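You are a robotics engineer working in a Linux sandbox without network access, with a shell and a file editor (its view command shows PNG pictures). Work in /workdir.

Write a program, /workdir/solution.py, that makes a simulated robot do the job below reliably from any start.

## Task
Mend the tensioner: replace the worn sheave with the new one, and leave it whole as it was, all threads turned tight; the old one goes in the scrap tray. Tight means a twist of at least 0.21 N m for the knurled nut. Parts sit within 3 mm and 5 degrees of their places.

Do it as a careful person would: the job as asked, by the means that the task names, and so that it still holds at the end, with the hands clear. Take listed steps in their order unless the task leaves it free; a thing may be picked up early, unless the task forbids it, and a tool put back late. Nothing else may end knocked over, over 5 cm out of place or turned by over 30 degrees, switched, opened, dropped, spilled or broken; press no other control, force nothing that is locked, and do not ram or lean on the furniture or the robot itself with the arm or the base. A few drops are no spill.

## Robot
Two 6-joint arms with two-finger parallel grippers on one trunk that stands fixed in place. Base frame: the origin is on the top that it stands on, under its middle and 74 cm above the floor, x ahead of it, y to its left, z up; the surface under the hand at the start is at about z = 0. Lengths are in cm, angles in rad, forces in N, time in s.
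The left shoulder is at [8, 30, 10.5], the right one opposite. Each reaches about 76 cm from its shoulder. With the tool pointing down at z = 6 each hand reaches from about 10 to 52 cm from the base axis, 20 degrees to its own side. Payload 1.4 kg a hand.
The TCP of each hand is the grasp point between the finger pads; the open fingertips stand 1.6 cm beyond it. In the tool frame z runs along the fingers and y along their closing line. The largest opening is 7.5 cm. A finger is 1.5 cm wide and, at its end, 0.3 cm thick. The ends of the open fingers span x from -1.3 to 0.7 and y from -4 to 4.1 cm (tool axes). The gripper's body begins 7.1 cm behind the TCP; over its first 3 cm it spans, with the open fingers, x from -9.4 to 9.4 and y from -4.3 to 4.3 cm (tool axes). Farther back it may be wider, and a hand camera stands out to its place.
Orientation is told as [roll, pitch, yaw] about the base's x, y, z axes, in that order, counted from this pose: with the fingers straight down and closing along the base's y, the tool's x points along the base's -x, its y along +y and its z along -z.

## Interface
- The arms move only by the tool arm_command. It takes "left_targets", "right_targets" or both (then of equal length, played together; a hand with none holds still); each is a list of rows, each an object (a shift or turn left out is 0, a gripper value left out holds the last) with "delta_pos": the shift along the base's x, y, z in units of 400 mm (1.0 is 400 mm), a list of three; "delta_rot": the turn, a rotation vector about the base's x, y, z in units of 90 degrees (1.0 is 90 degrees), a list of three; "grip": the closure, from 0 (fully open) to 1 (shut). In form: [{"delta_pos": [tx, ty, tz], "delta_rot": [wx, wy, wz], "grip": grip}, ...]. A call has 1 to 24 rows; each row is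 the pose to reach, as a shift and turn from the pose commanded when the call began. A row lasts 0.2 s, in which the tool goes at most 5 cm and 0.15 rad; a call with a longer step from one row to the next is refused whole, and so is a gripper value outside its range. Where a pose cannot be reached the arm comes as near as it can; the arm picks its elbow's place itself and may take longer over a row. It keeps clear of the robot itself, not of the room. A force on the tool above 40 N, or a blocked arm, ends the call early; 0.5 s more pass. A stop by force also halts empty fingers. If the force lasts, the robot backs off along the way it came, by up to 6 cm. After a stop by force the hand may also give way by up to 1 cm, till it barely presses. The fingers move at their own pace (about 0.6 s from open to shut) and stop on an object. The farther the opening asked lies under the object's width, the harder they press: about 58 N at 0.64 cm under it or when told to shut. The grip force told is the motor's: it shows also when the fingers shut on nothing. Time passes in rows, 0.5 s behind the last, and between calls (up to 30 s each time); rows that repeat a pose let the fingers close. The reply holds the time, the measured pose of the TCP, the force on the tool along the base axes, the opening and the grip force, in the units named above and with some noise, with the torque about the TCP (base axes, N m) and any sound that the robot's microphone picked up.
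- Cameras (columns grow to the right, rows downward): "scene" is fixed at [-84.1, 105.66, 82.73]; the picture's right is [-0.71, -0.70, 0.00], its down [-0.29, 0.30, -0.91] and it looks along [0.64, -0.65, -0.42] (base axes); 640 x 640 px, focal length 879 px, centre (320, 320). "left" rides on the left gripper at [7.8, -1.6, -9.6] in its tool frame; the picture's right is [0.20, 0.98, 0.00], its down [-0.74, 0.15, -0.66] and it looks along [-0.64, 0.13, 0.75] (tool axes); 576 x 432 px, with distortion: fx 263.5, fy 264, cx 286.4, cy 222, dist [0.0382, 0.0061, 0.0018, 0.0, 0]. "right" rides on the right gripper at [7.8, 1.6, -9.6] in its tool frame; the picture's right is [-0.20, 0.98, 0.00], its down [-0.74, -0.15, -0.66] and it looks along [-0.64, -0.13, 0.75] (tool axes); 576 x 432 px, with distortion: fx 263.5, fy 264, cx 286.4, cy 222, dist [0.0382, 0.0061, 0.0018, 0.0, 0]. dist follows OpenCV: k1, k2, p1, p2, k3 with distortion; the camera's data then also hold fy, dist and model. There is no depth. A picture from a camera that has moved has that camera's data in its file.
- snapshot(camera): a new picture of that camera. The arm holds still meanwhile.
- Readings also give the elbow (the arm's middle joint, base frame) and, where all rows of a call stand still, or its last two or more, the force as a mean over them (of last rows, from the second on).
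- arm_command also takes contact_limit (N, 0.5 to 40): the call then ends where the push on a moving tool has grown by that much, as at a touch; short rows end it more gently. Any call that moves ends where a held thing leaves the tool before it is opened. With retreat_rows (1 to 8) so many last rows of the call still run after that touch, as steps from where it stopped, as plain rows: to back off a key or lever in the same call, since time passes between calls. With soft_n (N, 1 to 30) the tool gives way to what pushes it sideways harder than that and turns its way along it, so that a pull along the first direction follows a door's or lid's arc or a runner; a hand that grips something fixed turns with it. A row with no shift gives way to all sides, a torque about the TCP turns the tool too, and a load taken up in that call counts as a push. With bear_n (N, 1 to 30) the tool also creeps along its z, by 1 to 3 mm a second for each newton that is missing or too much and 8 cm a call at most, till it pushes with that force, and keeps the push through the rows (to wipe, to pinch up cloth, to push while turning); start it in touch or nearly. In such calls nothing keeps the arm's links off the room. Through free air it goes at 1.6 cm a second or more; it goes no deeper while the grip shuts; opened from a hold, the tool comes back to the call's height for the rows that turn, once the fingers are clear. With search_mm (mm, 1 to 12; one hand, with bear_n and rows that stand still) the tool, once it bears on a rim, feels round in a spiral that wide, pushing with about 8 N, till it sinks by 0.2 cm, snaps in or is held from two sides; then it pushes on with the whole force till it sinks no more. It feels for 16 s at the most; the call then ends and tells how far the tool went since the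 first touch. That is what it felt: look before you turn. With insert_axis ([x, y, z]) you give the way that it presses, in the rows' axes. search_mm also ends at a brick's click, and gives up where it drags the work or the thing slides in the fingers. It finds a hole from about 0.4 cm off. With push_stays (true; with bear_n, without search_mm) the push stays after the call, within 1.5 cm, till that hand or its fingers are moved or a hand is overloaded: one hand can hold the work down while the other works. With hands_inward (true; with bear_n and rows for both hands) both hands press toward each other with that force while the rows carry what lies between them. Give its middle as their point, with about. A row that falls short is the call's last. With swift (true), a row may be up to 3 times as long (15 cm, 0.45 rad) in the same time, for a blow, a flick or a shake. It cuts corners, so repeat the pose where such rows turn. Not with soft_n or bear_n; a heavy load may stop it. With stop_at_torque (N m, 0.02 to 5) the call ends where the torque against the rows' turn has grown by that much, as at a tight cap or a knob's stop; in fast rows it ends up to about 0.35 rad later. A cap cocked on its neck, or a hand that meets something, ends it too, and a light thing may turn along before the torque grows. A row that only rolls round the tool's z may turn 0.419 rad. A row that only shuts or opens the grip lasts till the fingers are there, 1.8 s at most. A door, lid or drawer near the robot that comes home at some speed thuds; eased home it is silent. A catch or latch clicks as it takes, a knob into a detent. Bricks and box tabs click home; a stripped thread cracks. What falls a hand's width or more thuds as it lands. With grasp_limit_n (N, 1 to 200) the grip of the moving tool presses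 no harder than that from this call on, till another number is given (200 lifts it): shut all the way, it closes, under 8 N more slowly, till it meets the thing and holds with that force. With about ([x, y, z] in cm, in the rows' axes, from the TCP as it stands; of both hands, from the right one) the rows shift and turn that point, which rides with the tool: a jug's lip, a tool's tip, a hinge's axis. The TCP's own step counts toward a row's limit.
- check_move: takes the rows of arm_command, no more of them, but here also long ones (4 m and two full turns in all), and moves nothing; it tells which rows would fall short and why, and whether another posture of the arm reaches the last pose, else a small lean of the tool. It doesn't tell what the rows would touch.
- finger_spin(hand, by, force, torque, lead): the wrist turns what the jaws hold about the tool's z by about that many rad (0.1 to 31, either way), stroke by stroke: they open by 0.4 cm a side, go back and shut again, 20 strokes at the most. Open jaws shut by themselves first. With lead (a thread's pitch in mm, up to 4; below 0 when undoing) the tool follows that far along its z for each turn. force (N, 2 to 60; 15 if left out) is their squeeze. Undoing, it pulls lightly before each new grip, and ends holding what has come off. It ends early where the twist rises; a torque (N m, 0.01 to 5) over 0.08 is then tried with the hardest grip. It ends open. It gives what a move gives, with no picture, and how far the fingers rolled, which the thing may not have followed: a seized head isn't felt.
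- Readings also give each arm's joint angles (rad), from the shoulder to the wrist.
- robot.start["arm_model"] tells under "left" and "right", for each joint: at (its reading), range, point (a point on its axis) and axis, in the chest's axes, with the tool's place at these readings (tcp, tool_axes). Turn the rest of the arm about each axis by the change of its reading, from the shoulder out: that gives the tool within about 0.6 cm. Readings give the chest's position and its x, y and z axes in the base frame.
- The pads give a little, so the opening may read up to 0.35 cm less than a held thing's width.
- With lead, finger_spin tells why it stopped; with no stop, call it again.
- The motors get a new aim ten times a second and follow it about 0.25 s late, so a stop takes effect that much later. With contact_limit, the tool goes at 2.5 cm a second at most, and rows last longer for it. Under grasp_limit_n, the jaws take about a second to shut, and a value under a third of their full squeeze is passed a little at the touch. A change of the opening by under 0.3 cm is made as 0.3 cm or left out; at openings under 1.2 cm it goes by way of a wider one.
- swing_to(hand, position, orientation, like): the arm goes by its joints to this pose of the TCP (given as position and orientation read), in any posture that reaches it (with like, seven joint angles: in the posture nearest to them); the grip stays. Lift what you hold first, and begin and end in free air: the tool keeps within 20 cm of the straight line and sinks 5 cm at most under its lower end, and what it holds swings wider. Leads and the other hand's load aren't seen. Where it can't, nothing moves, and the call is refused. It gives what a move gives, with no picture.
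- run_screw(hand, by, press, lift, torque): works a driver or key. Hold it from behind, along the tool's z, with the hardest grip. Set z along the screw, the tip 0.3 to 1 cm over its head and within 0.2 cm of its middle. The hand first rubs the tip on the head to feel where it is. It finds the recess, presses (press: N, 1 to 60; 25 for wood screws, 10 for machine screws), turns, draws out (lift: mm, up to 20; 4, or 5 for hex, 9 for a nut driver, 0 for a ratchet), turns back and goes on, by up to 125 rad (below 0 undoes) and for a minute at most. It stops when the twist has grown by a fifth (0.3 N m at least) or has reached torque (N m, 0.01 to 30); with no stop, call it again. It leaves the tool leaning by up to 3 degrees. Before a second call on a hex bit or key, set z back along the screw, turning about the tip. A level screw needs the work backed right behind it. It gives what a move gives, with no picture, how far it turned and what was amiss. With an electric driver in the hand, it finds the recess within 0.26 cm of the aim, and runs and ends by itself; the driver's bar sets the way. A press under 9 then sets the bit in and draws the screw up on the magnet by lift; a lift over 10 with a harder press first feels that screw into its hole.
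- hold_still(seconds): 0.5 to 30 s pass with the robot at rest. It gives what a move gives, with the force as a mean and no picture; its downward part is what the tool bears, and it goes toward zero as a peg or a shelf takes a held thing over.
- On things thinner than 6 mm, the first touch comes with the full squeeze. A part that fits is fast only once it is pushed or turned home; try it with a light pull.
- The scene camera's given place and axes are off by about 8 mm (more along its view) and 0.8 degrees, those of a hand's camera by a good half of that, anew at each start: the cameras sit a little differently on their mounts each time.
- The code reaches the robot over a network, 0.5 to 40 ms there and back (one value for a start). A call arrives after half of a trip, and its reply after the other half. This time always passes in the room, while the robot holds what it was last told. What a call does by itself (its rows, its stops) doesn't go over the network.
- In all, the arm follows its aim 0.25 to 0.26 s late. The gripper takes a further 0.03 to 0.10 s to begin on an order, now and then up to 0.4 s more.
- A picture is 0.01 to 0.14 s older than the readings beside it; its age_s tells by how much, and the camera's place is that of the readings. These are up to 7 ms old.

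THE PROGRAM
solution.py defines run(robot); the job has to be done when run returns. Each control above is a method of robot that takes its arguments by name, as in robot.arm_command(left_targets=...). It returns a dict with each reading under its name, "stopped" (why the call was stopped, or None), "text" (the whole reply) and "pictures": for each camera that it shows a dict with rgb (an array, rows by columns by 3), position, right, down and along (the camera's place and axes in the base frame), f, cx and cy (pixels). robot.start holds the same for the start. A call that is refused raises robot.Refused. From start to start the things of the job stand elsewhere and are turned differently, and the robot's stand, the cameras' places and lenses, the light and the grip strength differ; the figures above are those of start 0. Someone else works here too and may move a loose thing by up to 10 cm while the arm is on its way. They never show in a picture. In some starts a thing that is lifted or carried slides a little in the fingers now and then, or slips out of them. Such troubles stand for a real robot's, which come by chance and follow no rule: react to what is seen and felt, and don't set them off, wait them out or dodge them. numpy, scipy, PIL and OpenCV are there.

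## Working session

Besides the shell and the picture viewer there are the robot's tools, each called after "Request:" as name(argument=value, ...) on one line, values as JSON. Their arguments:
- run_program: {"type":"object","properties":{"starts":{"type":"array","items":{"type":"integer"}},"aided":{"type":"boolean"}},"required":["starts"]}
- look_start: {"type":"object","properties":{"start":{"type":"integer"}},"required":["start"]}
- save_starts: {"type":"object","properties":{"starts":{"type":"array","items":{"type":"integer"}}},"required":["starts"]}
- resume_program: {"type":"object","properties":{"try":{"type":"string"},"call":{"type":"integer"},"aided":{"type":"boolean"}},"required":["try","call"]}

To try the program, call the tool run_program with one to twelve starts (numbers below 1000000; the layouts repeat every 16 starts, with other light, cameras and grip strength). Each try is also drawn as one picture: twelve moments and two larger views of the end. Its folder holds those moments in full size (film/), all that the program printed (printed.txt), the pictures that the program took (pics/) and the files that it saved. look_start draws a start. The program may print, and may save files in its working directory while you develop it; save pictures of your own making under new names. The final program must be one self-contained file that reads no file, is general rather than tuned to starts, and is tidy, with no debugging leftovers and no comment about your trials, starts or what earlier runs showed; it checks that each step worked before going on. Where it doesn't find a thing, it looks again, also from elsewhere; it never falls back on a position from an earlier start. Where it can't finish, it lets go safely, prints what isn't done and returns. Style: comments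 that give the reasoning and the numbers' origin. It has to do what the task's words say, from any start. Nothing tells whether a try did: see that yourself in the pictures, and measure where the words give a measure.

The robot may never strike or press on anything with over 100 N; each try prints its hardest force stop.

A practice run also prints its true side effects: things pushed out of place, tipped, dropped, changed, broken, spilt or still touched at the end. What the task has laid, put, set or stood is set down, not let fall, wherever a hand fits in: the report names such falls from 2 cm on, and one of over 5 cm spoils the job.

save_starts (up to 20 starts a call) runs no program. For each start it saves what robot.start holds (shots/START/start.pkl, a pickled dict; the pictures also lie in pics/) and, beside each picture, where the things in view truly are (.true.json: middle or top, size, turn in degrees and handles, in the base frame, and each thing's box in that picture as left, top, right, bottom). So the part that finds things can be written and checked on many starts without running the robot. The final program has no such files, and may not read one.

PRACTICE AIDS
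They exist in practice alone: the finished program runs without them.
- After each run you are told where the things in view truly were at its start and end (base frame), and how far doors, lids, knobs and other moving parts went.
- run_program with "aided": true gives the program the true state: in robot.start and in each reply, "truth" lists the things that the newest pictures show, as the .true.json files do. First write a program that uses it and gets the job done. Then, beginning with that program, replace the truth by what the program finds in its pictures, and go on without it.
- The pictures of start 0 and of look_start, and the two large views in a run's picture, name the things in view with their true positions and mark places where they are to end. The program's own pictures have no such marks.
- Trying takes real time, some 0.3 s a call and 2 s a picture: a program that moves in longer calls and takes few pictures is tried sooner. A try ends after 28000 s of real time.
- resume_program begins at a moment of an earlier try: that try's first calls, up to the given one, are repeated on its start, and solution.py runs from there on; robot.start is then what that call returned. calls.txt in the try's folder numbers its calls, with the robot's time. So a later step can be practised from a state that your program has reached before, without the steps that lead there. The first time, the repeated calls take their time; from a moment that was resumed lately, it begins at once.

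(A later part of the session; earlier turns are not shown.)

```bash
cd /workdir && cat dev/exp4.py; cat dev/main.py; cat dev/mont.py
```

```text
class Thing:
    def __init__(s,name,solid,pose): s.name,s.solid,s.pose=name,solid,pose
SOL=dict(SHEAVE=SHEAVE,WORN=WORN,SPACER=SPACER,NUT=NUT,BAR=BAR,PLATE=PLATE)
class X:
    def __init__(s,robot,ck=None):
        s.robot=robot
        if ck:
            d=pickle.load(open('/workdir/runs/'+ck,'rb')); s.W=d['W']; s.misc=d['misc']; s.base=d.get('call',0)
            s.things={n:Thing(n,SOL[k],p) for n,(k,p) in d['things'].items()}
            s.arms={}
            for h,v in d['arms'].items():
                a=Arm.__new__(Arm); a.__dict__.update(v); a.robot=robot; a.held=s.things.get(a.held); s.arms[h]=a
            return
        s.misc={}; s.base=0
        s.arms={h:Arm(robot,h) for h in('left','right')}
        b=[t for t in robot.start['truth'] if t['name']=='tie bar'][0]['centre']
        W=s.W=at(b[0],b[1]); s.things={'plate':Thing('plate',PLATE,W),'bar':Thing('bar',BAR,W@at(0,0,BAR_Z))}
        for k,side in(('L',1),('R',-1)):
            for n,so,z in(('low',SHEAVE,LOWER_Z),('mid',SPACER,LOWER_Z+2.39),('up',SHEAVE if side>0 else WORN,SHEAVE_Z),('spacer',SPACER,SPACER_Z),('nut',NUT,NUT_Z)):
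                s.things[n+k]=Thing(n+k,so,W@at(0,side*POST_Y,z))
        for h,a in s.arms.items():
            v=View(robot.start['pictures'][h]); tips,rest=finger_shape(a.opening)
            bs=[Body(tips,np.eye(4)),Body(rest,np.eye(4),used=False)]
            a.mount,sd=fit(v,a.told_mount,np.eye(4),np.array([.25,.25,.5,.003,.003,.003]),bs,(20,12,6,3,2))
            print(h,'mount',untwist(inv(a.told_mount)@a.mount),bs[0].matched,bs[0].expected,sd)
    def look(s,a,rough=False,tag='',free={},quiet=False):
        r=s.robot.snapshot(camera=a.name); s.snap=r; v=s.view=View(r['pictures'][a.name])
        a.read=v.pose@inv(a.told_mount)
        tips,rest=finger_shape(a.opening)
        names=list(s.things)
        bs=[Body(t.solid,t.pose,carried=t is a.held,spread=free.get(n)) for n,t in s.things.items()]+[Body(tips,np.eye(4),True,used=False),Body(rest,np.eye(4),True,used=False)]
        T=a.pose
        if rough:
            R=rough_turn(v,([(b.solid,inv(a.mount)@(b.pose if b.carried else inv(T)@b.pose)) for b in bs],[i for i,n in enumerate(names) if s.things[n] is not a.held]))
            T=T@a.mount@frame(R)@inv(a.mount)
        T,sd=fit(v,T,a.mount,np.array([1,1,1,.05,.05,.05]) if rough else np.array([.2,.2,.2,.006,.006,.006]),bs,(10,6,4,2,2) if rough else (8,4,2,2) if free else (6,3,2))
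        for n,b in zip(names,bs): s.things[n].pose=b.pose
        surprise=gap(a.pose,T); a.learn(T); DBG.draw(tag)
        print('  look',DBG.n-1,f'[{s.robot._n}]',tag,'pos',T[:3,3].round(3),'tilt',np.degrees(T[:2,2]),'surprise',surprise[:3],np.degrees(surprise[3:]),'sd',sd[:3].round(3),sum(b.matched for b in bs),sum(b.expected for b in bs),{n:(int(b.matched),int(b.expected)) for n,b in zip(names,bs) if n in free})
        return T
    def settle(s,a,T,tol=.1,n=5,free={}):
        for k in range(n):
            x=gap(a.pose,T)
            if norm(x[:3])<tol and norm(x[3:])<.015: return
            a.send(a.line(moved(a.aim,x),1.,1)); s.look(a,free=free)
def checkpoint(x,name):
    d=dict(call=x.base+x.robot._n-1,W=x.W,misc=x.misc,things={n:([k for k,v in SOL.items() if v is t.solid][0],t.pose) for n,t in x.things.items()},
      arms={h:{**{k:v for k,v in a.__dict__.items() if k not in('robot','reply')},'held':a.held.name if a.held else None} for h,a in x.arms.items()})
    pickle.dump(d,open(f'ck_{name}.pkl','wb'))
    print('CHECKPOINT',name,'call',d['call']); _say('CHECKPOINT',name,d['call'])
INH=np.array([.2,.2,.2,.04,.04,.04])
def hold(x,a,name):
    t=x.things[name]; t.pose=inv(a.pose)@t.pose; a.held=t
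def letgo(x,a):
    t=a.held; P=a.pose@t.pose; t.pose=at(P[0,3],P[1,3],P[2,3],yaw_of(P)); a.held=None
def hand(a,p,yaw,t): return frame(turn(yaw*UP)@turn([0,-t*DEG,0])@DOWN,p)
def show(x,a,name,*tn):
    t=x.things[name]; P=a.pose@t.pose if t is a.held else t.pose
    print('      est',name,P[:3,3],'axis',np.degrees(P[:2,2]),'yaw',np.degrees(yaw_of(P)).round(1),'inhand',t.pose[:3,3] if t is a.held else ''); DBG.truth(x.snap,*tn)

def unscrew(x,a,name):
    t=x.things[name]; n=t.pose[:3,3].copy()
    def P(z,s,t=8): return frame(turn((a.heading(n)+s*DEG)*UP)@turn([0,-t*DEG,0])@DOWN,n+[0,0,z])
    for s in(80,-80): a.go(P(3.7,s)); x.look(a)
    x.settle(a,P(3.7,-80)); a.go(P(1.85,-80),step=.5); x.look(a); x.settle(a,P(1.85,-80))
    fr={name:np.array([1e-3,1e-3,.3,1e-4,1e-4,1e-4])}
    for k in range(22):
        h=t.pose[2,3]-n[2]
        a.grip(0)
        a.send([a.as_read(P(1.95+h,s)) for s in np.arange(-72,81,8)]+([a.as_read(P(1.95+h+d,80)) for d in(.2,.4,.6,.6)] if h>.55 else []))
        x.look(a,free=fr); print(t.pose[:3,3])
        if t.pose[2,3]-n[2]>h+.25: print('OFF'); break
        a.send([a.as_read(P(1.95+h,80))])
        a.grip(4.4)
        a.send([a.as_read(P(1.95+h,s)) for s in np.arange(72,-81,-8)])
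    hold(x,a,name); a.go(raised(a.pose,2.5),step=.7)
def park(x,a,p,yaw=None,opening=4.4,tn=()):
    t=a.held; name=t.name; P=a.pose@t.pose; rel=yaw_of(a.pose)-yaw_of(P)
    G=inv(at(*P[:3,3],yaw_of(P)))@a.pose
    def H(z): return at(p[0],p[1],z,(a.heading(p)-rel) if yaw is None else yaw)@G
    a.swing(H(P[2,3])); a.go(H(1.)); x.look(a,free={name:INH/3})
    a.go(H(p[2]-.4),step=.3,hold=1); a.send([a.read]); a.grip(opening); letgo(x,a); t.pose[2,3]=p[2]
    a.go(raised(a.pose,4)); x.look(a,free={name:np.array([.3,.3,1e-3,1e-4,1e-4,.05 if name=='bar' else 1e-4])}); show(x,a,name,*tn)
    a.go(raised(a.pose,8))
def trial(x,a,seat,top,off,tn,dyaw=0,r=.45,yawd=0):
    """seat: pose of part when home, top: z of part origin at first touch"""
    t=a.held; name=t.name; fr={name:INH/4}
    def H(z): return at(off[0],off[1],z-seat[2,3])@seat@at(0,0,0,dyaw*DEG)@inv(t.pose)
    a.go(H(top+.5),step=.7); x.look(a,free=fr); x.settle(a,H(top+.5),tol=.07,free=fr)
    P=a.pose@t.pose; print('TRIAL',off,dyaw,'above',P[:3,3]-seat[:3,3],np.degrees(P[:2,2]),np.degrees(wrap(yaw_of(P)-yaw_of(seat))))
    dz=top-.7-P[2,3]
    a.send(a.line(raised(a.aim,dz),.3,1)); x.look(a,free=fr); P=a.pose@t.pose; print('TRIAL   pressed',P[:3,3]-seat[:3,3],'depth',round(top-P[2,3],2),a.force)
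    if top-P[2,3]<.25:
        c=a.aim
        a.send([moved(c,np.r_[r*min(1,(k+2)/16)*np.cos(k*.9),r*min(1,(k+2)/16)*np.sin(k*.9),0,0,0,yawd*DEG*np.sin(k*2.1)]) for k in range(22)]+[c,c]); x.look(a,free=fr); P=a.pose@t.pose; print('TRIAL   spiral',P[:3,3]-seat[:3,3],'depth',round(top-P[2,3],2),a.force)
    DBG.truth(x.snap,tn)
    ok=top-P[2,3]>.25
    a.send(a.line(raised(a.aim,1.6),.4))
    return ok
def run(robot):
    x=X(robot); a=x.arms['right']; out=[]
    def chk(Ts):
        rows=[]
        for T in Ts:
            g=gap(a.aim,T); rows.append({'delta_pos':(g[:3]/40).tolist(),'delta_rot':(g[3:]/(np.pi/2)).tolist()})
        return robot.check_move(right_targets=rows)
    first=True
    a.swing(a.facing([30,-24,14],8*DEG))
    for hd in(0,45):
      u=np.array([np.cos(hd*DEG),np.sin(hd*DEG)])
      for z in(1.6,3,8,16):
        for t in(0,8,16):
            for s in(0,45,90,-90):
                Ts=[hand(a,np.r_[a.foot+u*r,z],(hd+s)*DEG,t) for r in range(28,5,-1)]
                r=chk(Ts); out.append((Ts,r['text'],('base',hd,z,t,s)))
                if first: print(r); first=False
    for z in(1.6,8,16):
        for s in(0,45,-45,90,-90):
          for yy in(-8,0,8):
            Ts=[hand(a,[xx,yy,z],a.heading([xx,yy])+s*DEG,8) for xx in range(26,3,-1)]
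            r=chk(Ts); out.append((Ts,r['text'],('mast',yy,z,8,s)))
    pickle.dump(out,open('chk.pkl','wb'))
import sys,glob,os
from PIL import Image, ImageDraw
def mont(files,out,cols=3,scale=1.0,crop=None,rot=False):
    ims=[]
    for f in files:
        im=Image.open(f).convert('RGB')
        if crop: im=im.crop(crop)
        if rot: im=im.rotate(180)
        if scale!=1: im=im.resize((int(im.width*scale),int(im.height*scale)),Image.LANCZOS)
        ImageDraw.Draw(im).text((3,3),os.path.basename(f),fill=(255,0,255))
        ims.append(im)
    w=max(i.width for i in ims);h=max(i.height for i in ims)
    W=Image.new('RGB',(w*cols,h*((len(ims)+cols-1)//cols)))
    for i,im in enumerate(ims): W.paste(im,((i%cols)*w,(i//cols)*h))
    W.save(out)
if __name__=='__main__':
    import argparse
    a=argparse.ArgumentParser(); a.add_argument('files',nargs='+'); a.add_argument('-o',default='pics/m.png'); a.add_argument('-c',type=int,default=3); a.add_argument('-s',type=float,default=1); a.add_argument('--crop',type=int,nargs=4); a.add_argument('-r',action='store_true')
    a=a.parse_args(); mont(a.files,a.o,a.c,a.s,a.crop,a.r)
```

View /workdir/start0/pics/000_scene.png

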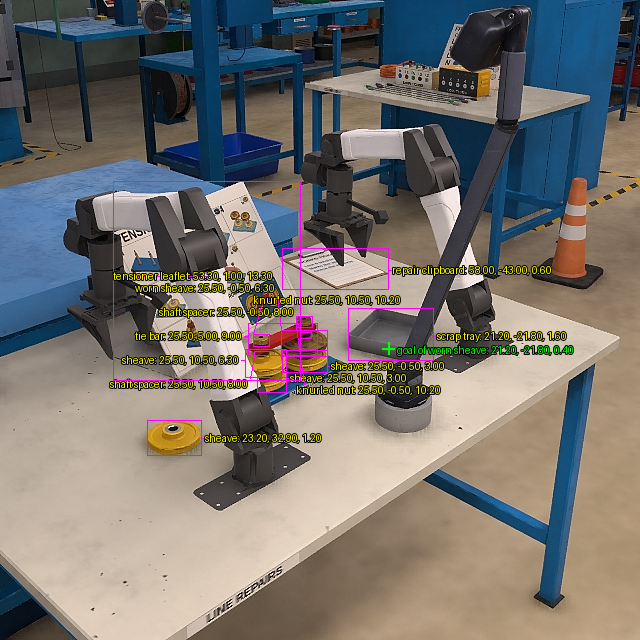

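```bash
cd /workdir && ls runs/020_start0 runs/020_start0/fit | head -80; head -c 5000 runs/020_start0/log.txt; ls runs/004_start5 runs/004_start5/pics | head -40; cat shots/0/pics/000_scene.true.json | head -c 3000
```

```text
runs/020_start0:
calls.txt
ck_shoff.pkl
ck_shup.pkl
ck_spoff.pkl
ck_spup.pkl
film
film.png
fit
log.txt
pics
printed.txt
solution.py

runs/020_start0/fit:
000_.jpg
001_.jpg
002_.jpg
003_.jpg
004_.jpg
005_.jpg
006_.jpg
007_.jpg
008_.jpg
009_.jpg
010_.jpg
011_.jpg
012_.jpg
013_.jpg
014_.jpg
015_.jpg
016_.jpg
017_.jpg
018_.jpg
019_.jpg
020_.jpg
021_.jpg
022_.jpg
023_.jpg
024_.jpg
025_.jpg
026_.jpg
027_.jpg
028_.jpg
029_.jpg
030_.jpg
031_.jpg
032_.jpg
033_.jpg
034_.jpg
035_.jpg
036_.jpg
037_.jpg
038_.jpg
039_.jpg
040_.jpg
041_.jpg
042_.jpg
043_.jpg
044_.jpg
045_.jpg
046_.jpg
047_.jpg
048_.jpg
049_.jpg
050_.jpg
051_.jpg
052_.jpg
053_.jpg
054_.jpg
055_.jpg
056_.jpg
057_.jpg
058_.jpg
059_.jpg
060_.jpg
061_.jpg
062_.jpg
063_.jpg
064_.jpg
   [2] t=543.9 r pos [16.73  4.57 14.94] lag [-0.05 -0.1  -0.11] [ 0.3 -0.2  0. ] F [-3.5 -9.4 -5.6] w 4.44 0.0   
   [3] t=545.5 r pos [25.52 -0.61 13.14] lag [ 0.02 -0.09 -0.37] [-0.4  0.5  0.3] F [-4.9 -5.8 -4.9] w 4.44 0.1   
  look 0 [4]  pos [25.46 -0.51 13.22] tilt [5.08 7.93] surprise [-0.09  0.06  0.02] [-0.31 -0.29  0.24] sd [0.01 0.01 0.01] 480 497 {}
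   [5] t=546.5 r pos [25.39 -0.5  12.78] lag [-0.06 -0.05  0.15] [ 0.4 -0.1  0.4] F [-1.1 -1.   0.2] w 4.44 0.1   
  look 1 [6]  pos [25.48 -0.51 12.81] tilt [4.95 7.35] surprise [ 0.06 -0.04  0.02] [-0.01 -0.05 -0.17] sd [0.01 0.01 0.01] 489 504 {}
   [7] t=547.6 r pos [25.5  -0.53 12.28] lag [-0.04 -0.03  0.11] [ 0.4 -0.1  0.1] F [2.2 2.4 1.7] w 4.44 0.1   
  look 2 [8]  pos [25.49 -0.51 12.29] tilt [4.48 6.64] surprise [-0.04  0.   -0.03] [-0.02  0.03 -0.01] sd [0.01 0.01 0.01] 495 514 {}
   [9] t=549.4 r pos [25.51 -0.54  9.32] lag [ 0.02 -0.02  0.04] [-0.3 -0.1 -0.1] F [-0.4  1.4  1.1] w 4.44 0.0   
  look 3 [10]  pos [25.59 -0.47  9.37] tilt [4.53 6.69] surprise [0.06 0.02 0.01] [ 0.1  -0.1  -0.03] sd [0.01 0.01 0.01] 520 553 {}
   [11] t=550.5 r pos [25.51 -0.63  9.04] lag [ 0.03 -0.11 -0.15] [-0.3  0.2 -0.2] F [1.3 2.  1.7] w 4.44 0.1   
  look 4 [12]  pos [25.52 -0.61  9.08] tilt [4.18 6.61] surprise [ 0.01 -0.01  0.01] [-0.06 -0.09  0.04] sd [0.01 0.01 0.01] 526 562 {}
   [13] t=551.5 r pos [25.44 -0.6   9.06] lag [-0.02 -0.18 -0.35] [-0.4  0.4 -0.1] F [-0.2  0.5 -0.8] w 4.44 0.1   
  look 5 [14]  pos [25.51 -0.62  9.08] tilt [4.16 6.59] surprise [ 0.05 -0.02 -0.03] [ 0.04  0.08 -0.11] sd [0.01 0.01 0.01] 528 561 {}
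   [15] t=552.6 r pos [25.54 -0.4   9.37] lag [ 0.04 -0.08 -0.2 ] [-0.   0.4 -0.1] F [-0.5 -0.8 -0.8] w 4.44 0.1   
  look 6 [16]  pos [25.62 -0.42  9.42] tilt [4.44 7.01] surprise [ 0.04 -0.05  0.01] [ 0.03 -0.01 -0.11] sd [0.01 0.01 0.01] 520 551 {}
   [17] t=553.6 r pos [25.54 -0.52  9.28] lag [ 0.13 -0.08 -0.15] [ 0.1  0.2 -0.2] F [1.  1.9 0.6] w 4.44 0.1   
  look 7 [18]  pos [25.57 -0.48  9.34] tilt [4.52 6.75] surprise [ 0.   -0.01 -0.  ] [-0.    0.05  0.01] sd [0.01 0.01 0.01] 513 551 {}
   [19] t=555.2 r pos [25.51 -0.52  9.29] lag [ 0.1  -0.06 -0.14] [-0.   0.  -0.2] F [ 1.2  1.  -0.2] w 2.52 57.6   
  look 8 [20]  pos [25.51 -0.45  9.35] tilt [4.72 6.69] surprise [-0.    0.03  0.01] [ 0.04 -0.07  0.03] sd [0.01 0.01 0.01] 500 530 {}
   [21] t=558.7 r pos [25.46 -0.51 13.6 ] lag [ 0.09 -0.13 -0.04] [ 0.  -0.  -0.2] F [-1.  -3.1 -1.9] w 2.52 57.8   
  look 9 [22]  pos [25.46 -0.5  13.65] tilt [4.82 6.86] surprise [-0.03 -0.04 -0.01] [-0.09  0.09  0.02] sd [0.01 0.01 0.01] 440 483 {'spacerR': (32, 35)}
      est spacerR [25.53 -0.48 11.67] axis [0.58 0.86] yaw -0.0 inhand [ 0.23 -0.04  1.97]
      truth shaft spacer [25.5, 10.5, 8.0] yaw -90.0 tilt 0
      truth shaft spacer [25.5, -0.5, 12.3] yaw -90.0 tilt 0
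CHECKPOINT spup call 452
   [23] t=560.1 r pos [25.43 -0.65 10.64] lag [ 0.02 -0.08 -0.27] [-0.8  0.5 -0.1] F [0.6 2.3 1.1] w 2.52 58.2   
  look 10 [24]  pos [25.39 -0.55 10.7 ] tilt [4.9  7.18] surprise [-0.08  0.07  0.  ] [-0.02 -0.08  0.15] sd [0.01 0.01 0.01] 465 512 {'spacerR': (20, 29)}
   [25] t=561.2 r pos [25.4  -0.57 10.89] lag [ 0.04 -0.05 -0.27] [-0.5  0.4 -0.1] F [0.1 2.6 0.3] w 2.52 58.2   
  look 11 [26]  pos [25.43 -0.54 10.94] tilt [5.46 7.93] surprise [ 0.01  0.   -0.02] [ 0.05  0.06 -0.04] sd [0.01 0.01 0.01] 474 516 {'spacerR': (32, 34)}
TRIAL [0, 0] 0 above [0.02 0.04 1.42] [-0.01 -0.23] -0.011221938430488425
   [27] t=562.9 r pos [25.4  -0.54  9.76] lag [ 0.02 -0.01 -0.18] [-0.3  0.2  0. ] F [ 1.5  1.9 -0.4] w 2.52 58.0   
  look 12 [28]  pos [25.46 -0.51  9.82] tilt [5.6  8.15] surprise [0.03 0.01 0.  ] [ 0.06 -0.02 -0.02] sd [0.01 0.01 0.01] 474 530 {'spacerR': (14, 25)}
TRIAL   pressed [0.05 0.08 0.29] depth 0.63 [ 1.5  1.9 -0.4]
      truth shaft spacer [25.5, 10.5, 8.0] yaw -90.0 tilt 0
      truth shaft spacer [25.5, -0.5, 8.4] yaw -90.0 tilt 2
   [29] t=564.3 r pos [25.32 -0.54 11.07] lag [-0.07 -0.03 -0.47] [-0.5  0.3  0.1] F [ 0.9 -0.7 -2.2] w 2.52 58.5   
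   [30] t=565.1 r pos [25.43 -0.58 10.98] lag [-0.08  0.01  0.03] [ 0.2 -0.2 -0. ] F [2.3 0.8 1.2] w 2.52 58.4   
  look 13 [31]  pos [25.44 -0.54 11.05] tilt [5.58 8.07] surprise [-0.02  0.02  0.05] [-0.02 -0.03  0.03] sd [0.01 0.01 0.01] 470 514 {'spacerR': (33, 35)}
   [32] t=566.1 r pos [25.44 -0.6  10.92] lag [-0.11  0.01  0.01] [ 0.2 -0.  -0. ] F [-0.7 -0.7 -0.8] w 2.52 58.2   
  look 14 [33]  pos [25.43 -0.58 10.94] tilt [5.4  7.82] surprise [-0.03 -0.02 -0.01] [ 0.02 -0.01  0.05] sd [0.01 0.01 0.01] 476 517 {'spacerR': (32, 35)}
TRIAL [0.1, 0] 0 above [0.03 0.   1.41] [ 0.09 -0.09] -0.0038416448134397877
   [34] t=567.8 r pos [25.49 -0.54  9.89] lag [-0.04  0.1   0.19] [ 0.3 -0.1 -0. ] F [0.  0.5 0.6] w 2.52 58.4   
  look 15 [35]  pos [25.51 -0.51  9.93] tilt [5.42 7.86] surprise [0.   0.01 0.  ] [ 0.   -0.03  0.01] sd [0.01 0.01 0.01] 477 528 {'spacerR': (16, 24)}
TRIAL   pressed [0.11 0.07 0.39] depth 0.53 [0.  0.5 0.6]runs/004_start5:
calls.txt
film
film.png
log.pkl
pics
printed.txt
solution.py

runs/004_start5/pics:
000_left.json
000_left.png
000_right.json
000_right.png
000_scene.json
000_scene.png
004_right.json
004_right.png
007_left.json
007_left.png
009_right.json
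009_right.png
011_left.json
011_left.png
013_right.json
013_right.png
016_left.json
016_left.png
018_right.json
018_right.png
020_left.json
020_left.png
022_right.json
022_right.png
025_left.json
025_left.png
027_right.json
027_right.png
029_left.json
029_left.png
{"time_s": 0.0, "things": [{"name": "sheave", "centre": [25.5, 10.5, 3.0], "size": [9.0, 9.0, 2.4], "yaw": -90.0, "tilt": 0, "foot_top_z": [1.8, 4.2], "box": [257, 369, 286, 392]}, {"name": "sheave", "centre": [25.5, -0.5, 3.0], "size": [9.0, 9.0, 2.4], "yaw": -90.0, "tilt": 0, "foot_top_z": [1.8, 4.2], "box": [282, 350, 327, 372]}, {"name": "sheave", "centre": [25.5, 10.5, 6.3], "size": [9.0, 9.0, 2.4], "yaw": -90.0, "tilt": 0, "foot_top_z": [5.1, 7.5], "box": [245, 349, 286, 377]}, {"name": "shaft spacer", "centre": [25.5, 10.5, 8.0], "size": [2.7, 2.7, 0.9], "yaw": -90.0, "tilt": 0, "foot_top_z": [7.5, 8.4], "box": [254, 351, 269, 357]}, {"name": "sheave", "centre": [23.2, 32.9, 1.2], "size": [9.0, 9.0, 2.4], "yaw": 83.0, "tilt": 0, "foot_top_z": [0.0, 2.4], "box": [147, 420, 201, 455]}, {"name": "shaft spacer", "centre": [25.5, -0.5, 8.0], "size": [2.7, 2.7, 0.9], "yaw": -90.0, "tilt": 0, "foot_top_z": [7.5, 8.4], "box": [300, 332, 311, 338]}, {"name": "tie bar", "centre": [25.5, 5.0, 9.0], "size": [15.0, 3.0, 1.0], "yaw": -90.0, "tilt": 0, "foot_top_z": [8.5, 9.5], "box": [248, 323, 317, 355]}, {"name": "knurled nut", "centre": [25.5, 10.5, 10.2], "size": [3.0, 3.0, 1.4], "yaw": -90.0, "tilt": 0, "foot_top_z": [9.5, 10.9], "box": [253, 334, 269, 346]}, {"name": "knurled nut", "centre": [25.5, -0.5, 10.2], "size": [3.0, 3.0, 1.4], "yaw": -90.0, "tilt": 0, "foot_top_z": [9.5, 10.9], "box": [296, 316, 312, 327]}, {"name": "worn sheave", "centre": [25.5, -0.5, 6.3], "size": [9.0, 9.0, 2.4], "yaw": -90.0, "tilt":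 0, "foot_top_z": [5.1, 7.5], "box": [281, 330, 327, 356]}, {"name": "scrap", "top": [21.2, -21.8, 0.4], "size": [14.4, 12.9], "yaw": -73.0}, {"name": "scrap tray", "centre": [21.2, -21.8, 1.6], "size": [15.0, 13.5, 3.2], "yaw": -73.0, "tilt": 0, "foot_top_z": [0.0, 3.2], "box": [348, 308, 433, 360]}, {"name": "repair clipboard", "centre": [58.0, -43.0, 0.6], "size": [16.0, 23.0, 1.2], "yaw": -99.0, "tilt": 0, "foot_top_z": [0.0, 1.2], "box": [282, 248, 388, 289]}, {"name": "tensioner leaflet", "centre": [53.3, 1.0, 13.3], "size": [42.0, 19.3, 26.5], "yaw": -78.0, "tilt": 0, "foot_top_z": [0.0, 26.5], "box": [113, 181, 300, 380]}]}
```

```bash
cd /workdir && python dev/mont.py runs/004_start5/pics/004_right.png runs/004_start5/pics/007_left.png runs/004_start5/pics/013_right.png runs/004_start5/pics/016_left.png runs/004_start5/pics/022_right.png runs/004_start5/pics/025_left.png -o pics/m.png -c 3 && python dev/mont.py runs/020_start0/fit/004_.jpg runs/020_start0/fit/011_.jpg -c 2 -s 0.75 -o pics/m2.png; cat runs/004_start5/solution.py
```

```text
import numpy as np
from scipy.spatial.transform import Rotation as Rot
R0=np.diag([-1.,1,-1])
def rv(v): return Rot.from_rotvec(v).as_matrix()
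def ori(yaw,tilt=0):
    return Rot.from_euler('z',yaw,degrees=True).as_matrix()@Rot.from_euler('y',-tilt,degrees=True).as_matrix()@R0
class Kin:
    def __init__(s,start,h):
        m=start['arm_model'][h]; k=[0,1,3,4,5,6]
        s.at=np.array(m['at'])[k]; s.rng=np.array(m['range'])[k]
        c=np.array(start['chest position'])
        s.pt=np.array(m['point'])[k]+c; s.ax=np.array(m['axis'])[k]; s.ax/=np.linalg.norm(s.ax,axis=1)[:,None]
        s.tcp=np.array(m['tcp'])+c; s.R=Rot.from_matrix(np.array(m['tool_axes']).T).as_matrix()
    def fk(s,q,jac=False):
        R=np.eye(3); t=np.zeros(3); A=[];P=[]
        for i in range(6):
            A.append(R@s.ax[i]); P.append(R@s.pt[i]+t)
            Ri=rv(s.ax[i]*(q[i]-s.at[i]))
            t=t+R@(s.pt[i]-Ri@s.pt[i]); R=R@Ri
        p=R@s.tcp+t; Rt=R@s.R
        if not jac: return p,Rt
        J=np.array([np.r_[np.cross(A[i],p-P[i]),A[i]] for i in range(6)]).T
        return p,Rt,J
    def ik(s,p,R,q=None):
        q=s.at.copy() if q is None else q.copy()
        for _ in range(60):
            pp,RR,J=s.fk(q,True)
            e=np.r_[p-pp,20*Rot.from_matrix(R@RR.T).as_rotvec()]
            if np.linalg.norm(e)<1e-3: return q,True
            J[3:]*=20
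            dq=np.linalg.solve(J.T@J+0.5*np.eye(6),J.T@e)
            q+=dq*min(1,0.4/np.abs(dq).max())
        return q,False
    def margin(s,q): return np.minimum(q-s.rng[:,0],s.rng[:,1]-q)
import pickle, os, time
def pose(r,h):
    return np.array(r[h+'_position'],float), Rot.from_euler('xyz',r[h+'_orientation']).as_matrix()@R0
class X:
    def __init__(s,robot):
        s.robot=robot; s.r=robot.start
        s.cmd={h:list(pose(robot.start,h)) for h in('left','right')}
        s.log=[]
        s.kin={h:Kin(robot.start,h) for h in('left','right')} if 'arm_model' in robot.start else None
    def extra(s,r):
        return [l for l in r['text'].split('\n') if not (l.startswith(('t:','left_','right_','chest')) or 'joints allow' in l)]
    def rad(s,h,p,tilt=0,spin=0):
        b=np.array([6,30 if h=='left' else -30]); a=np.degrees(np.arctan2(p[1]-b[1],p[0]-b[0]))
        return ori(a,tilt)@rv([0,0,-np.radians(spin)])
    def go(s,h,p,R,grip=None,step=3,hold=0,**kw):
        p0,Rc=s.cmd[h]
        d=np.array(p)-p0; w=Rot.from_matrix(R@Rc.T).as_rotvec()
        n=int(max(1,np.ceil(np.linalg.norm(d)/step),np.ceil(np.linalg.norm(w)/0.12)))
        rows=[]
        for i in list(range(1,n+1))+[n]*hold:
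            row={'delta_pos':list(d*i/n/40),'delta_rot':list(w*i/n/(np.pi/2))}
            if grip is not None: row['grip']=grip
            rows.append(row)
        r=s.robot.arm_command(**{h+'_targets':rows},**kw)
        s.cmd[h]=[np.array(p,float),R]
        pp,RR=pose(r,h)
        ex=s.extra(r)
        print(h,'t',r['t'],'cmd',np.round(p,2),'err',np.round(pp-p,2),np.round(np.degrees(Rot.from_matrix(RR@R.T).as_rotvec()),2),r['stopped'],r[h+'_ft_force'],r[h+'_grip_width'],ex)
        if np.linalg.norm(pp-p)>1.5 or r['stopped']: s.cmd[h]=[pp,RR]
        s.r=r
        return r
    def snap(s,c,tag=''):
        r=s.robot.snapshot(camera=c)
        s.log.append(dict(cam=c,tag=tag,pic=r['pictures'][c],truth=r.get('truth'),read={k:v for k,v in s.r.items() if k not in('pictures','truth','text')}))
        return r
    def save(s): pickle.dump(s.log,open('log.pkl','wb'))
def run(robot):
    x=X(robot); go=x.go; snap=x.snap; rad=x.rad
    def G(h,p,tilt=0,spin=0,**k): go(h,p,rad(h,p,tilt,spin),**k)
    G('right',[28,-25,16],10); G('left',[28,25,16],10)
    for g in (0,0.2,0.4,0.6,0.8,1.0,0):
        G('right',[28,-25,16],10,grip=g,hold=3); snap('right','g')
        G('left',[28,25,16],10,grip=g,hold=3); snap('left','g')
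    G('right',[20,-5,18],15); G('left',[16,14,17],10)
    snap('right'); snap('left')
    G('right',[19,-4,16],30);snap('right'); snap('left')
    G('right',[17,-2,16],45);snap('right'); snap('left')
    G('left',[17,8,15],5);snap('right'); snap('left')
    G('left',[17,8,15],5,-60);snap('right'); snap('left')
    G('left',[17,8,15],5,-60,grip=1,hold=3);snap('right'); snap('left')
    G('left',[17,8,15],5,30,grip=1,hold=3);snap('right'); snap('left')
    G('left',[17,8,15],5,30,grip=0.5,hold=3);snap('right'); snap('left')
    G('left',[17,8,15],5,80,grip=0.5,hold=3);snap('right'); snap('left')
    snap('scene')
    x.save()
```

View /workdir/pics/m.png

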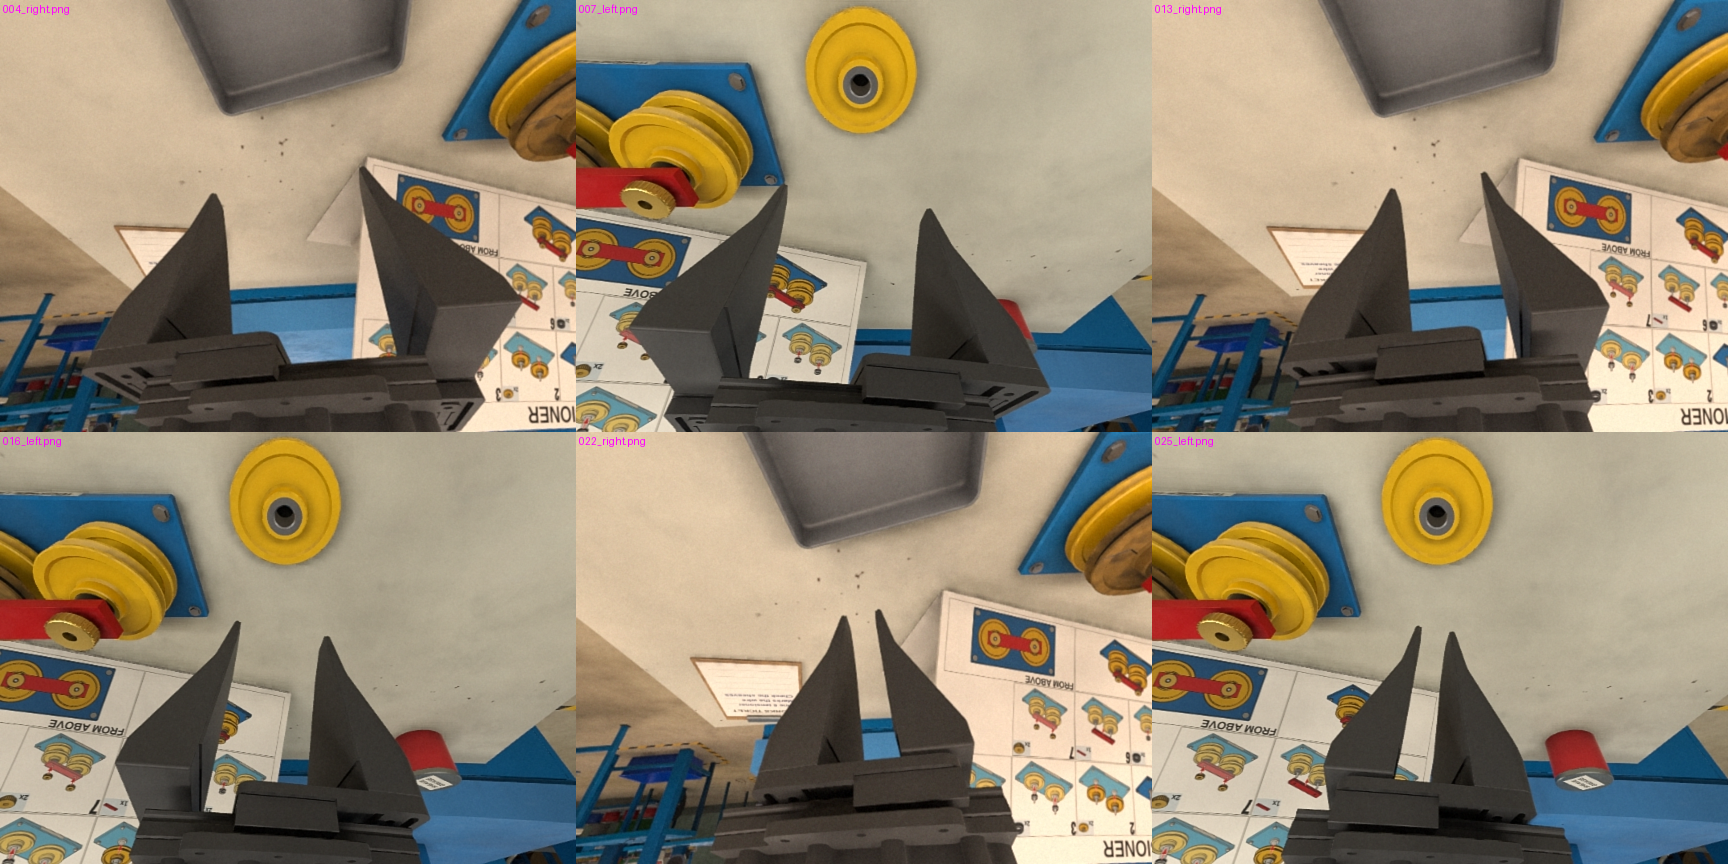

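View /workdir/pics/m2.png

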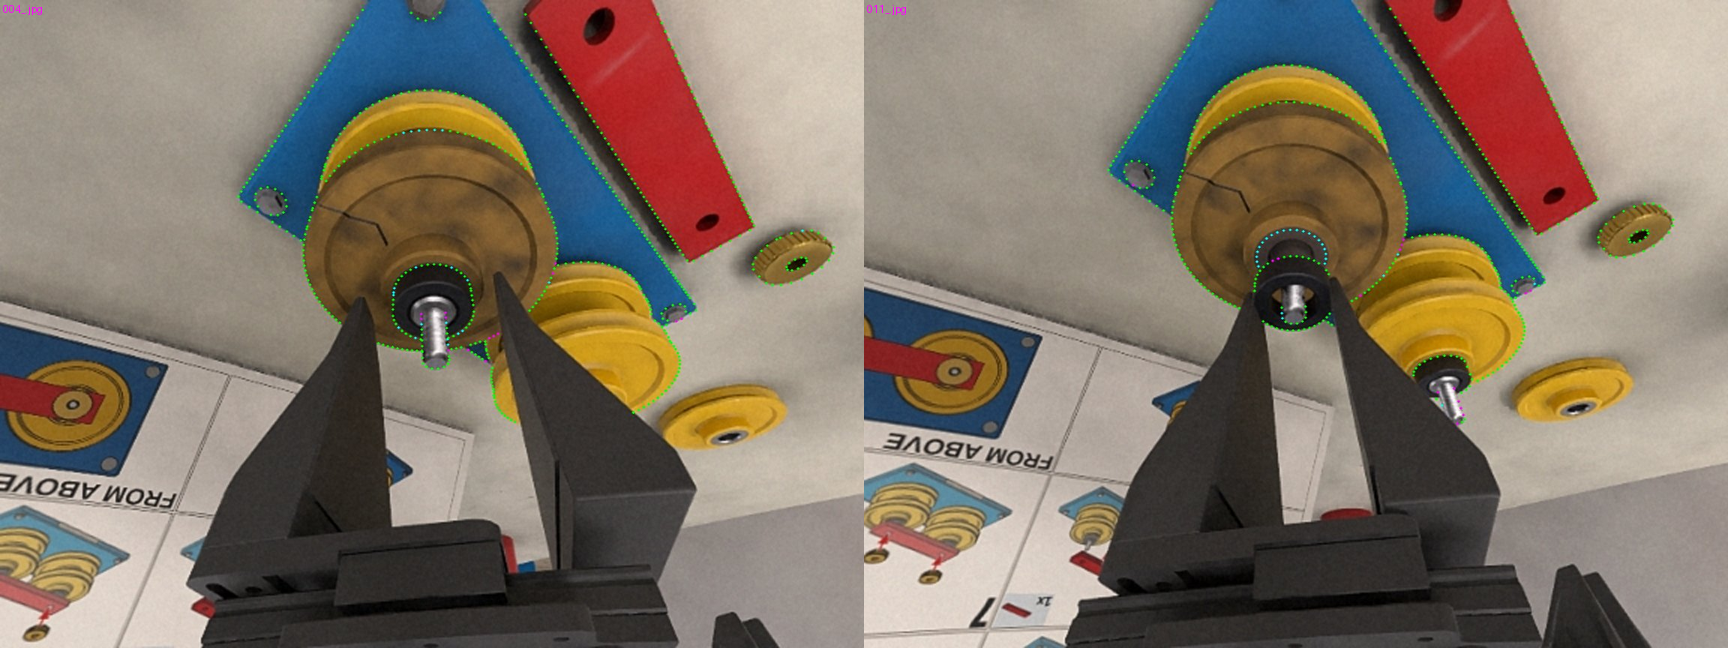

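```bash
cd /workdir && for d in 014 015 016 017 018 019; do echo == $d; sed -n '/^def run/,$p' runs/${d}_start0/solution.py | head -60; done | cut -c1-260 | head -190
```

```text
== 014
def run(robot):
    x=X(robot,'012_start0/ck_off.pkl'); a=x.arms['right']
    hold(x,a,'nutR')
    a.go(raised(a.pose,2.5),step=.7); x.look(a,free={'nutR':INH}); show(x,a,'nutR','knurled nut')
    checkpoint(x,'lifted')
    p=np.array([15,-6,0.])
    a.swing(a.facing(p+[0,0,14],8*DEG)); x.look(a,free={'nutR':INH}); 
    a.go(a.facing(p+[0,0,3.2],8*DEG)); x.look(a,free={'nutR':INH}); show(x,a,'nutR','knurled nut')
    a.go(a.facing(p+[0,0,1.2],8*DEG),step=.3,hold=1); x.look(a,free={'nutR':INH}); show(x,a,'nutR','knurled nut')
    a.grip(4.4); letgo(x,a); a.go(raised(a.pose,5)); x.look(a,free={'nutR':np.array([.3,.3,.3,1e-3,1e-3,1e-3])}); show(x,a,'nutR','knurled nut')
    a.go(a.facing(p+[0,0,15],10*DEG))
    n=(x.W@at(0,-5.5,NUT_Z))[:3,3]
    a.swing(a.facing(n+[0,0,4],10*DEG)); x.look(a)
    a.go(a.facing(n+[-1,-2,3],25*DEG)); x.look(a)
    a.go(a.facing(n+[0,0,6],10*DEG)); 
    checkpoint(x,'parked')
== 015
def run(robot):
    x=X(robot,'014_start0/ck_lifted.pkl'); a=x.arms['right']
    n=(x.W@at(0,-5.5,NUT_Z))[:3,3]; t=x.things['nutR']
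    # nut frame with the hand's yaw
    G=inv(t.pose); y0=yaw_of(a.pose)-yaw_of(a.pose@t.pose)
    def P(z,s): return at(n[0],n[1],n[2]+z,a.heading(n)+s*DEG-y0)@G
    fr={'nutR':INH/3}
    a.go(P(1.4,80),step=.7); x.look(a,free=fr); G=inv(t.pose); x.settle(a,P(1.4,80),tol=.06,free=fr); show(x,a,'nutR','knurled nut')
    checkpoint(x,'above')
    a.send(a.line(raised(a.aim,-1.1),.2,1)); x.look(a,free=fr); show(x,a,'nutR','knurled nut')
    h=.3
    a.send([a.as_read(P(h,s)) for s in np.arange(72,-81,-8)]); x.look(a,free=fr); show(x,a,'nutR','knurled nut')
    letgo(x,a); t.pose=at(n[0],n[1],t.pose[2,3])
    def P(z,s,t=8): return frame(turn((a.heading(n)+s*DEG)*UP)@turn([0,-t*DEG,0])@DOWN,n+[0,0,z])
    fr={'nutR':np.array([.05,.05,.3,1e-2,1e-2,1e-4])}
    for k in range(5):
        h=t.pose[2,3]-n[2]
        a.go(P(1.85+h,-80)); a.grip(4.4); x.look(a,free=fr); show(x,a,'nutR','knurled nut')
        a.send([a.as_read(P(1.95+h,s)) for s in np.arange(-72,81,8)])
        a.grip(0)
        a.send([a.as_read(P(1.6+h,s)) for s in np.arange(72,-81,-8)]); print(a.reply['right_ft_torque'])
        x.look(a,free=fr); show(x,a,'nutR','knurled nut')
    checkpoint(x,'on')
== 016
def run(robot):
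    x=X(robot,'015_start0/ck_on.pkl'); a=x.arms['right']
    n=(x.W@at(0,-5.5,NUT_Z))[:3,3]; t=x.things['nutR']
    def P(z,s,t=8): return frame(turn((a.heading(n)+s*DEG)*UP)@turn([0,-t*DEG,0])@DOWN,n+[0,0,z])
    fr={'nutR':np.array([1e-3,1e-3,.3,1e-4,1e-4,1e-4])}
    t.pose=at(n[0],n[1],t.pose[2,3])
    for k in range(12):
        h=t.pose[2,3]-n[2]
        a.grip(4.4)
        a.send([a.as_read(P(1.95+h,s)) for s in np.arange(-72,81,8)])
        a.grip(0); checkpoint(x,f'g{k}')
        ok=a.send([a.as_read(P(1.85+h,s)) for s in np.arange(72,-81,-8)],stop_at_torque=.15); print(a.reply['right_ft_torque'])
        x.look(a,free=fr); show(x,a,'nutR','knurled nut')
        if not ok: break
    print(a.reply['text'])
    checkpoint(x,'snug')
    for k in range(10):
        a.send([moved(a.aim,np.r_[0,0,0,0,0,-2*DEG])]*2); print(a.reply['right_ft_torque'],a.reply['right_mean force'] if 'right_mean force' in a.reply else ''); x.look(a); DBG.truth(x.snap,'knurled nut')
        if abs(a.reply['right_ft_torque'][2])>.6: break
== 017
def run(robot):
    x=X(robot,'016_start0/ck_snug.pkl'); a=x.arms['right']
    def rep():
        x.look(a); print('   torque',a.reply['right_ft_torque'][2],[t['yaw'] for t in x.snap['truth'] if t['name']=='knurled nut'], DBG.extra(a.reply))
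    a.send([moved(a.aim,np.r_[0,0,0,0,0,-d*DEG]) for d in(5,10,15,18,18)]); rep()
    a.grip(4.4); rep(); a.send([a.aim]*3); rep()
    a.grip(0); rep()
    for k in range(14):
        a.send([moved(a.aim,np.r_[0,0,0,0,0,-4*DEG])]*2); rep()
== 018
def run(robot):
    x=X(robot,'014_start0/ck_parked.pkl'); a=x.arms['right']
    a.swing(a.facing([28,-30,16],10*DEG))
    a=x.arms['left']; n=x.things['nutL'].pose[:3,3].copy()
    a.swing(a.facing([28,25,16],10*DEG))
    a.swing(a.facing(n+[0,0,6.5],12*DEG),grip=1-4.4/7.5); x.look(a,True)
    unscrew(x,a,'nutL'); park(x,a,[15,16,0],tn=['knurled nut'])
    checkpoint(x,'nutsoff')
    a.swing(a.facing([28,30,16],10*DEG))
    a=x.arms['right']; b=x.things['bar'].pose[:3,3].copy()
    a.swing(hand(a,b+[0,0,6],np.pi/2,10)); x.look(a)
    T=hand(a,b+[0,0,3.5],np.pi/2,8); a.go(T); x.look(a); x.settle(a,T)
    T=hand(a,b+[0,0,1.1],np.pi/2,8); a.go(T,step=.5); x.look(a); x.settle(a,T)
    checkpoint(x,'atbar')
    a.grip(0); x.look(a); hold(x,a,'bar')
    a.send(a.line(raised(a.aim,3.5),.3)); x.look(a,free={'bar':INH}); show(x,a,'bar','tie bar')
    checkpoint(x,'barup')
    park(x,a,[13,-14,0],np.radians(-30),tn=['tie bar'])
    n=(x.W@at(0,-5.5,NUT_Z))[:3,3]
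    a.swing(a.facing(n+[0,0,4],10*DEG)); x.look(a)
    checkpoint(x,'baroff')
== 019
def run(robot):
    x=X(robot,'018_start0/ck_barup.pkl'); a=x.arms['right']
    seat=x.W@at(0,0,BAR_Z)
    for off,dy in(([0,0],0),([0,0],0),([.1,0],0),([0,.1],0),([-.2,0],0),([0,-.2],0),([0,0],1),([.2,.2],0),([.1,-.1],-1)):
        trial(x,a,seat,10.3,off,'tie bar',dy,yawd=1.2)
    def H(z): return raised(seat,z)@inv(a.held.pose)
    a.go(H(3.5))
    park(x,a,[17,5,0],0,tn=['tie bar'])
    checkpoint(x,'baroff')
```

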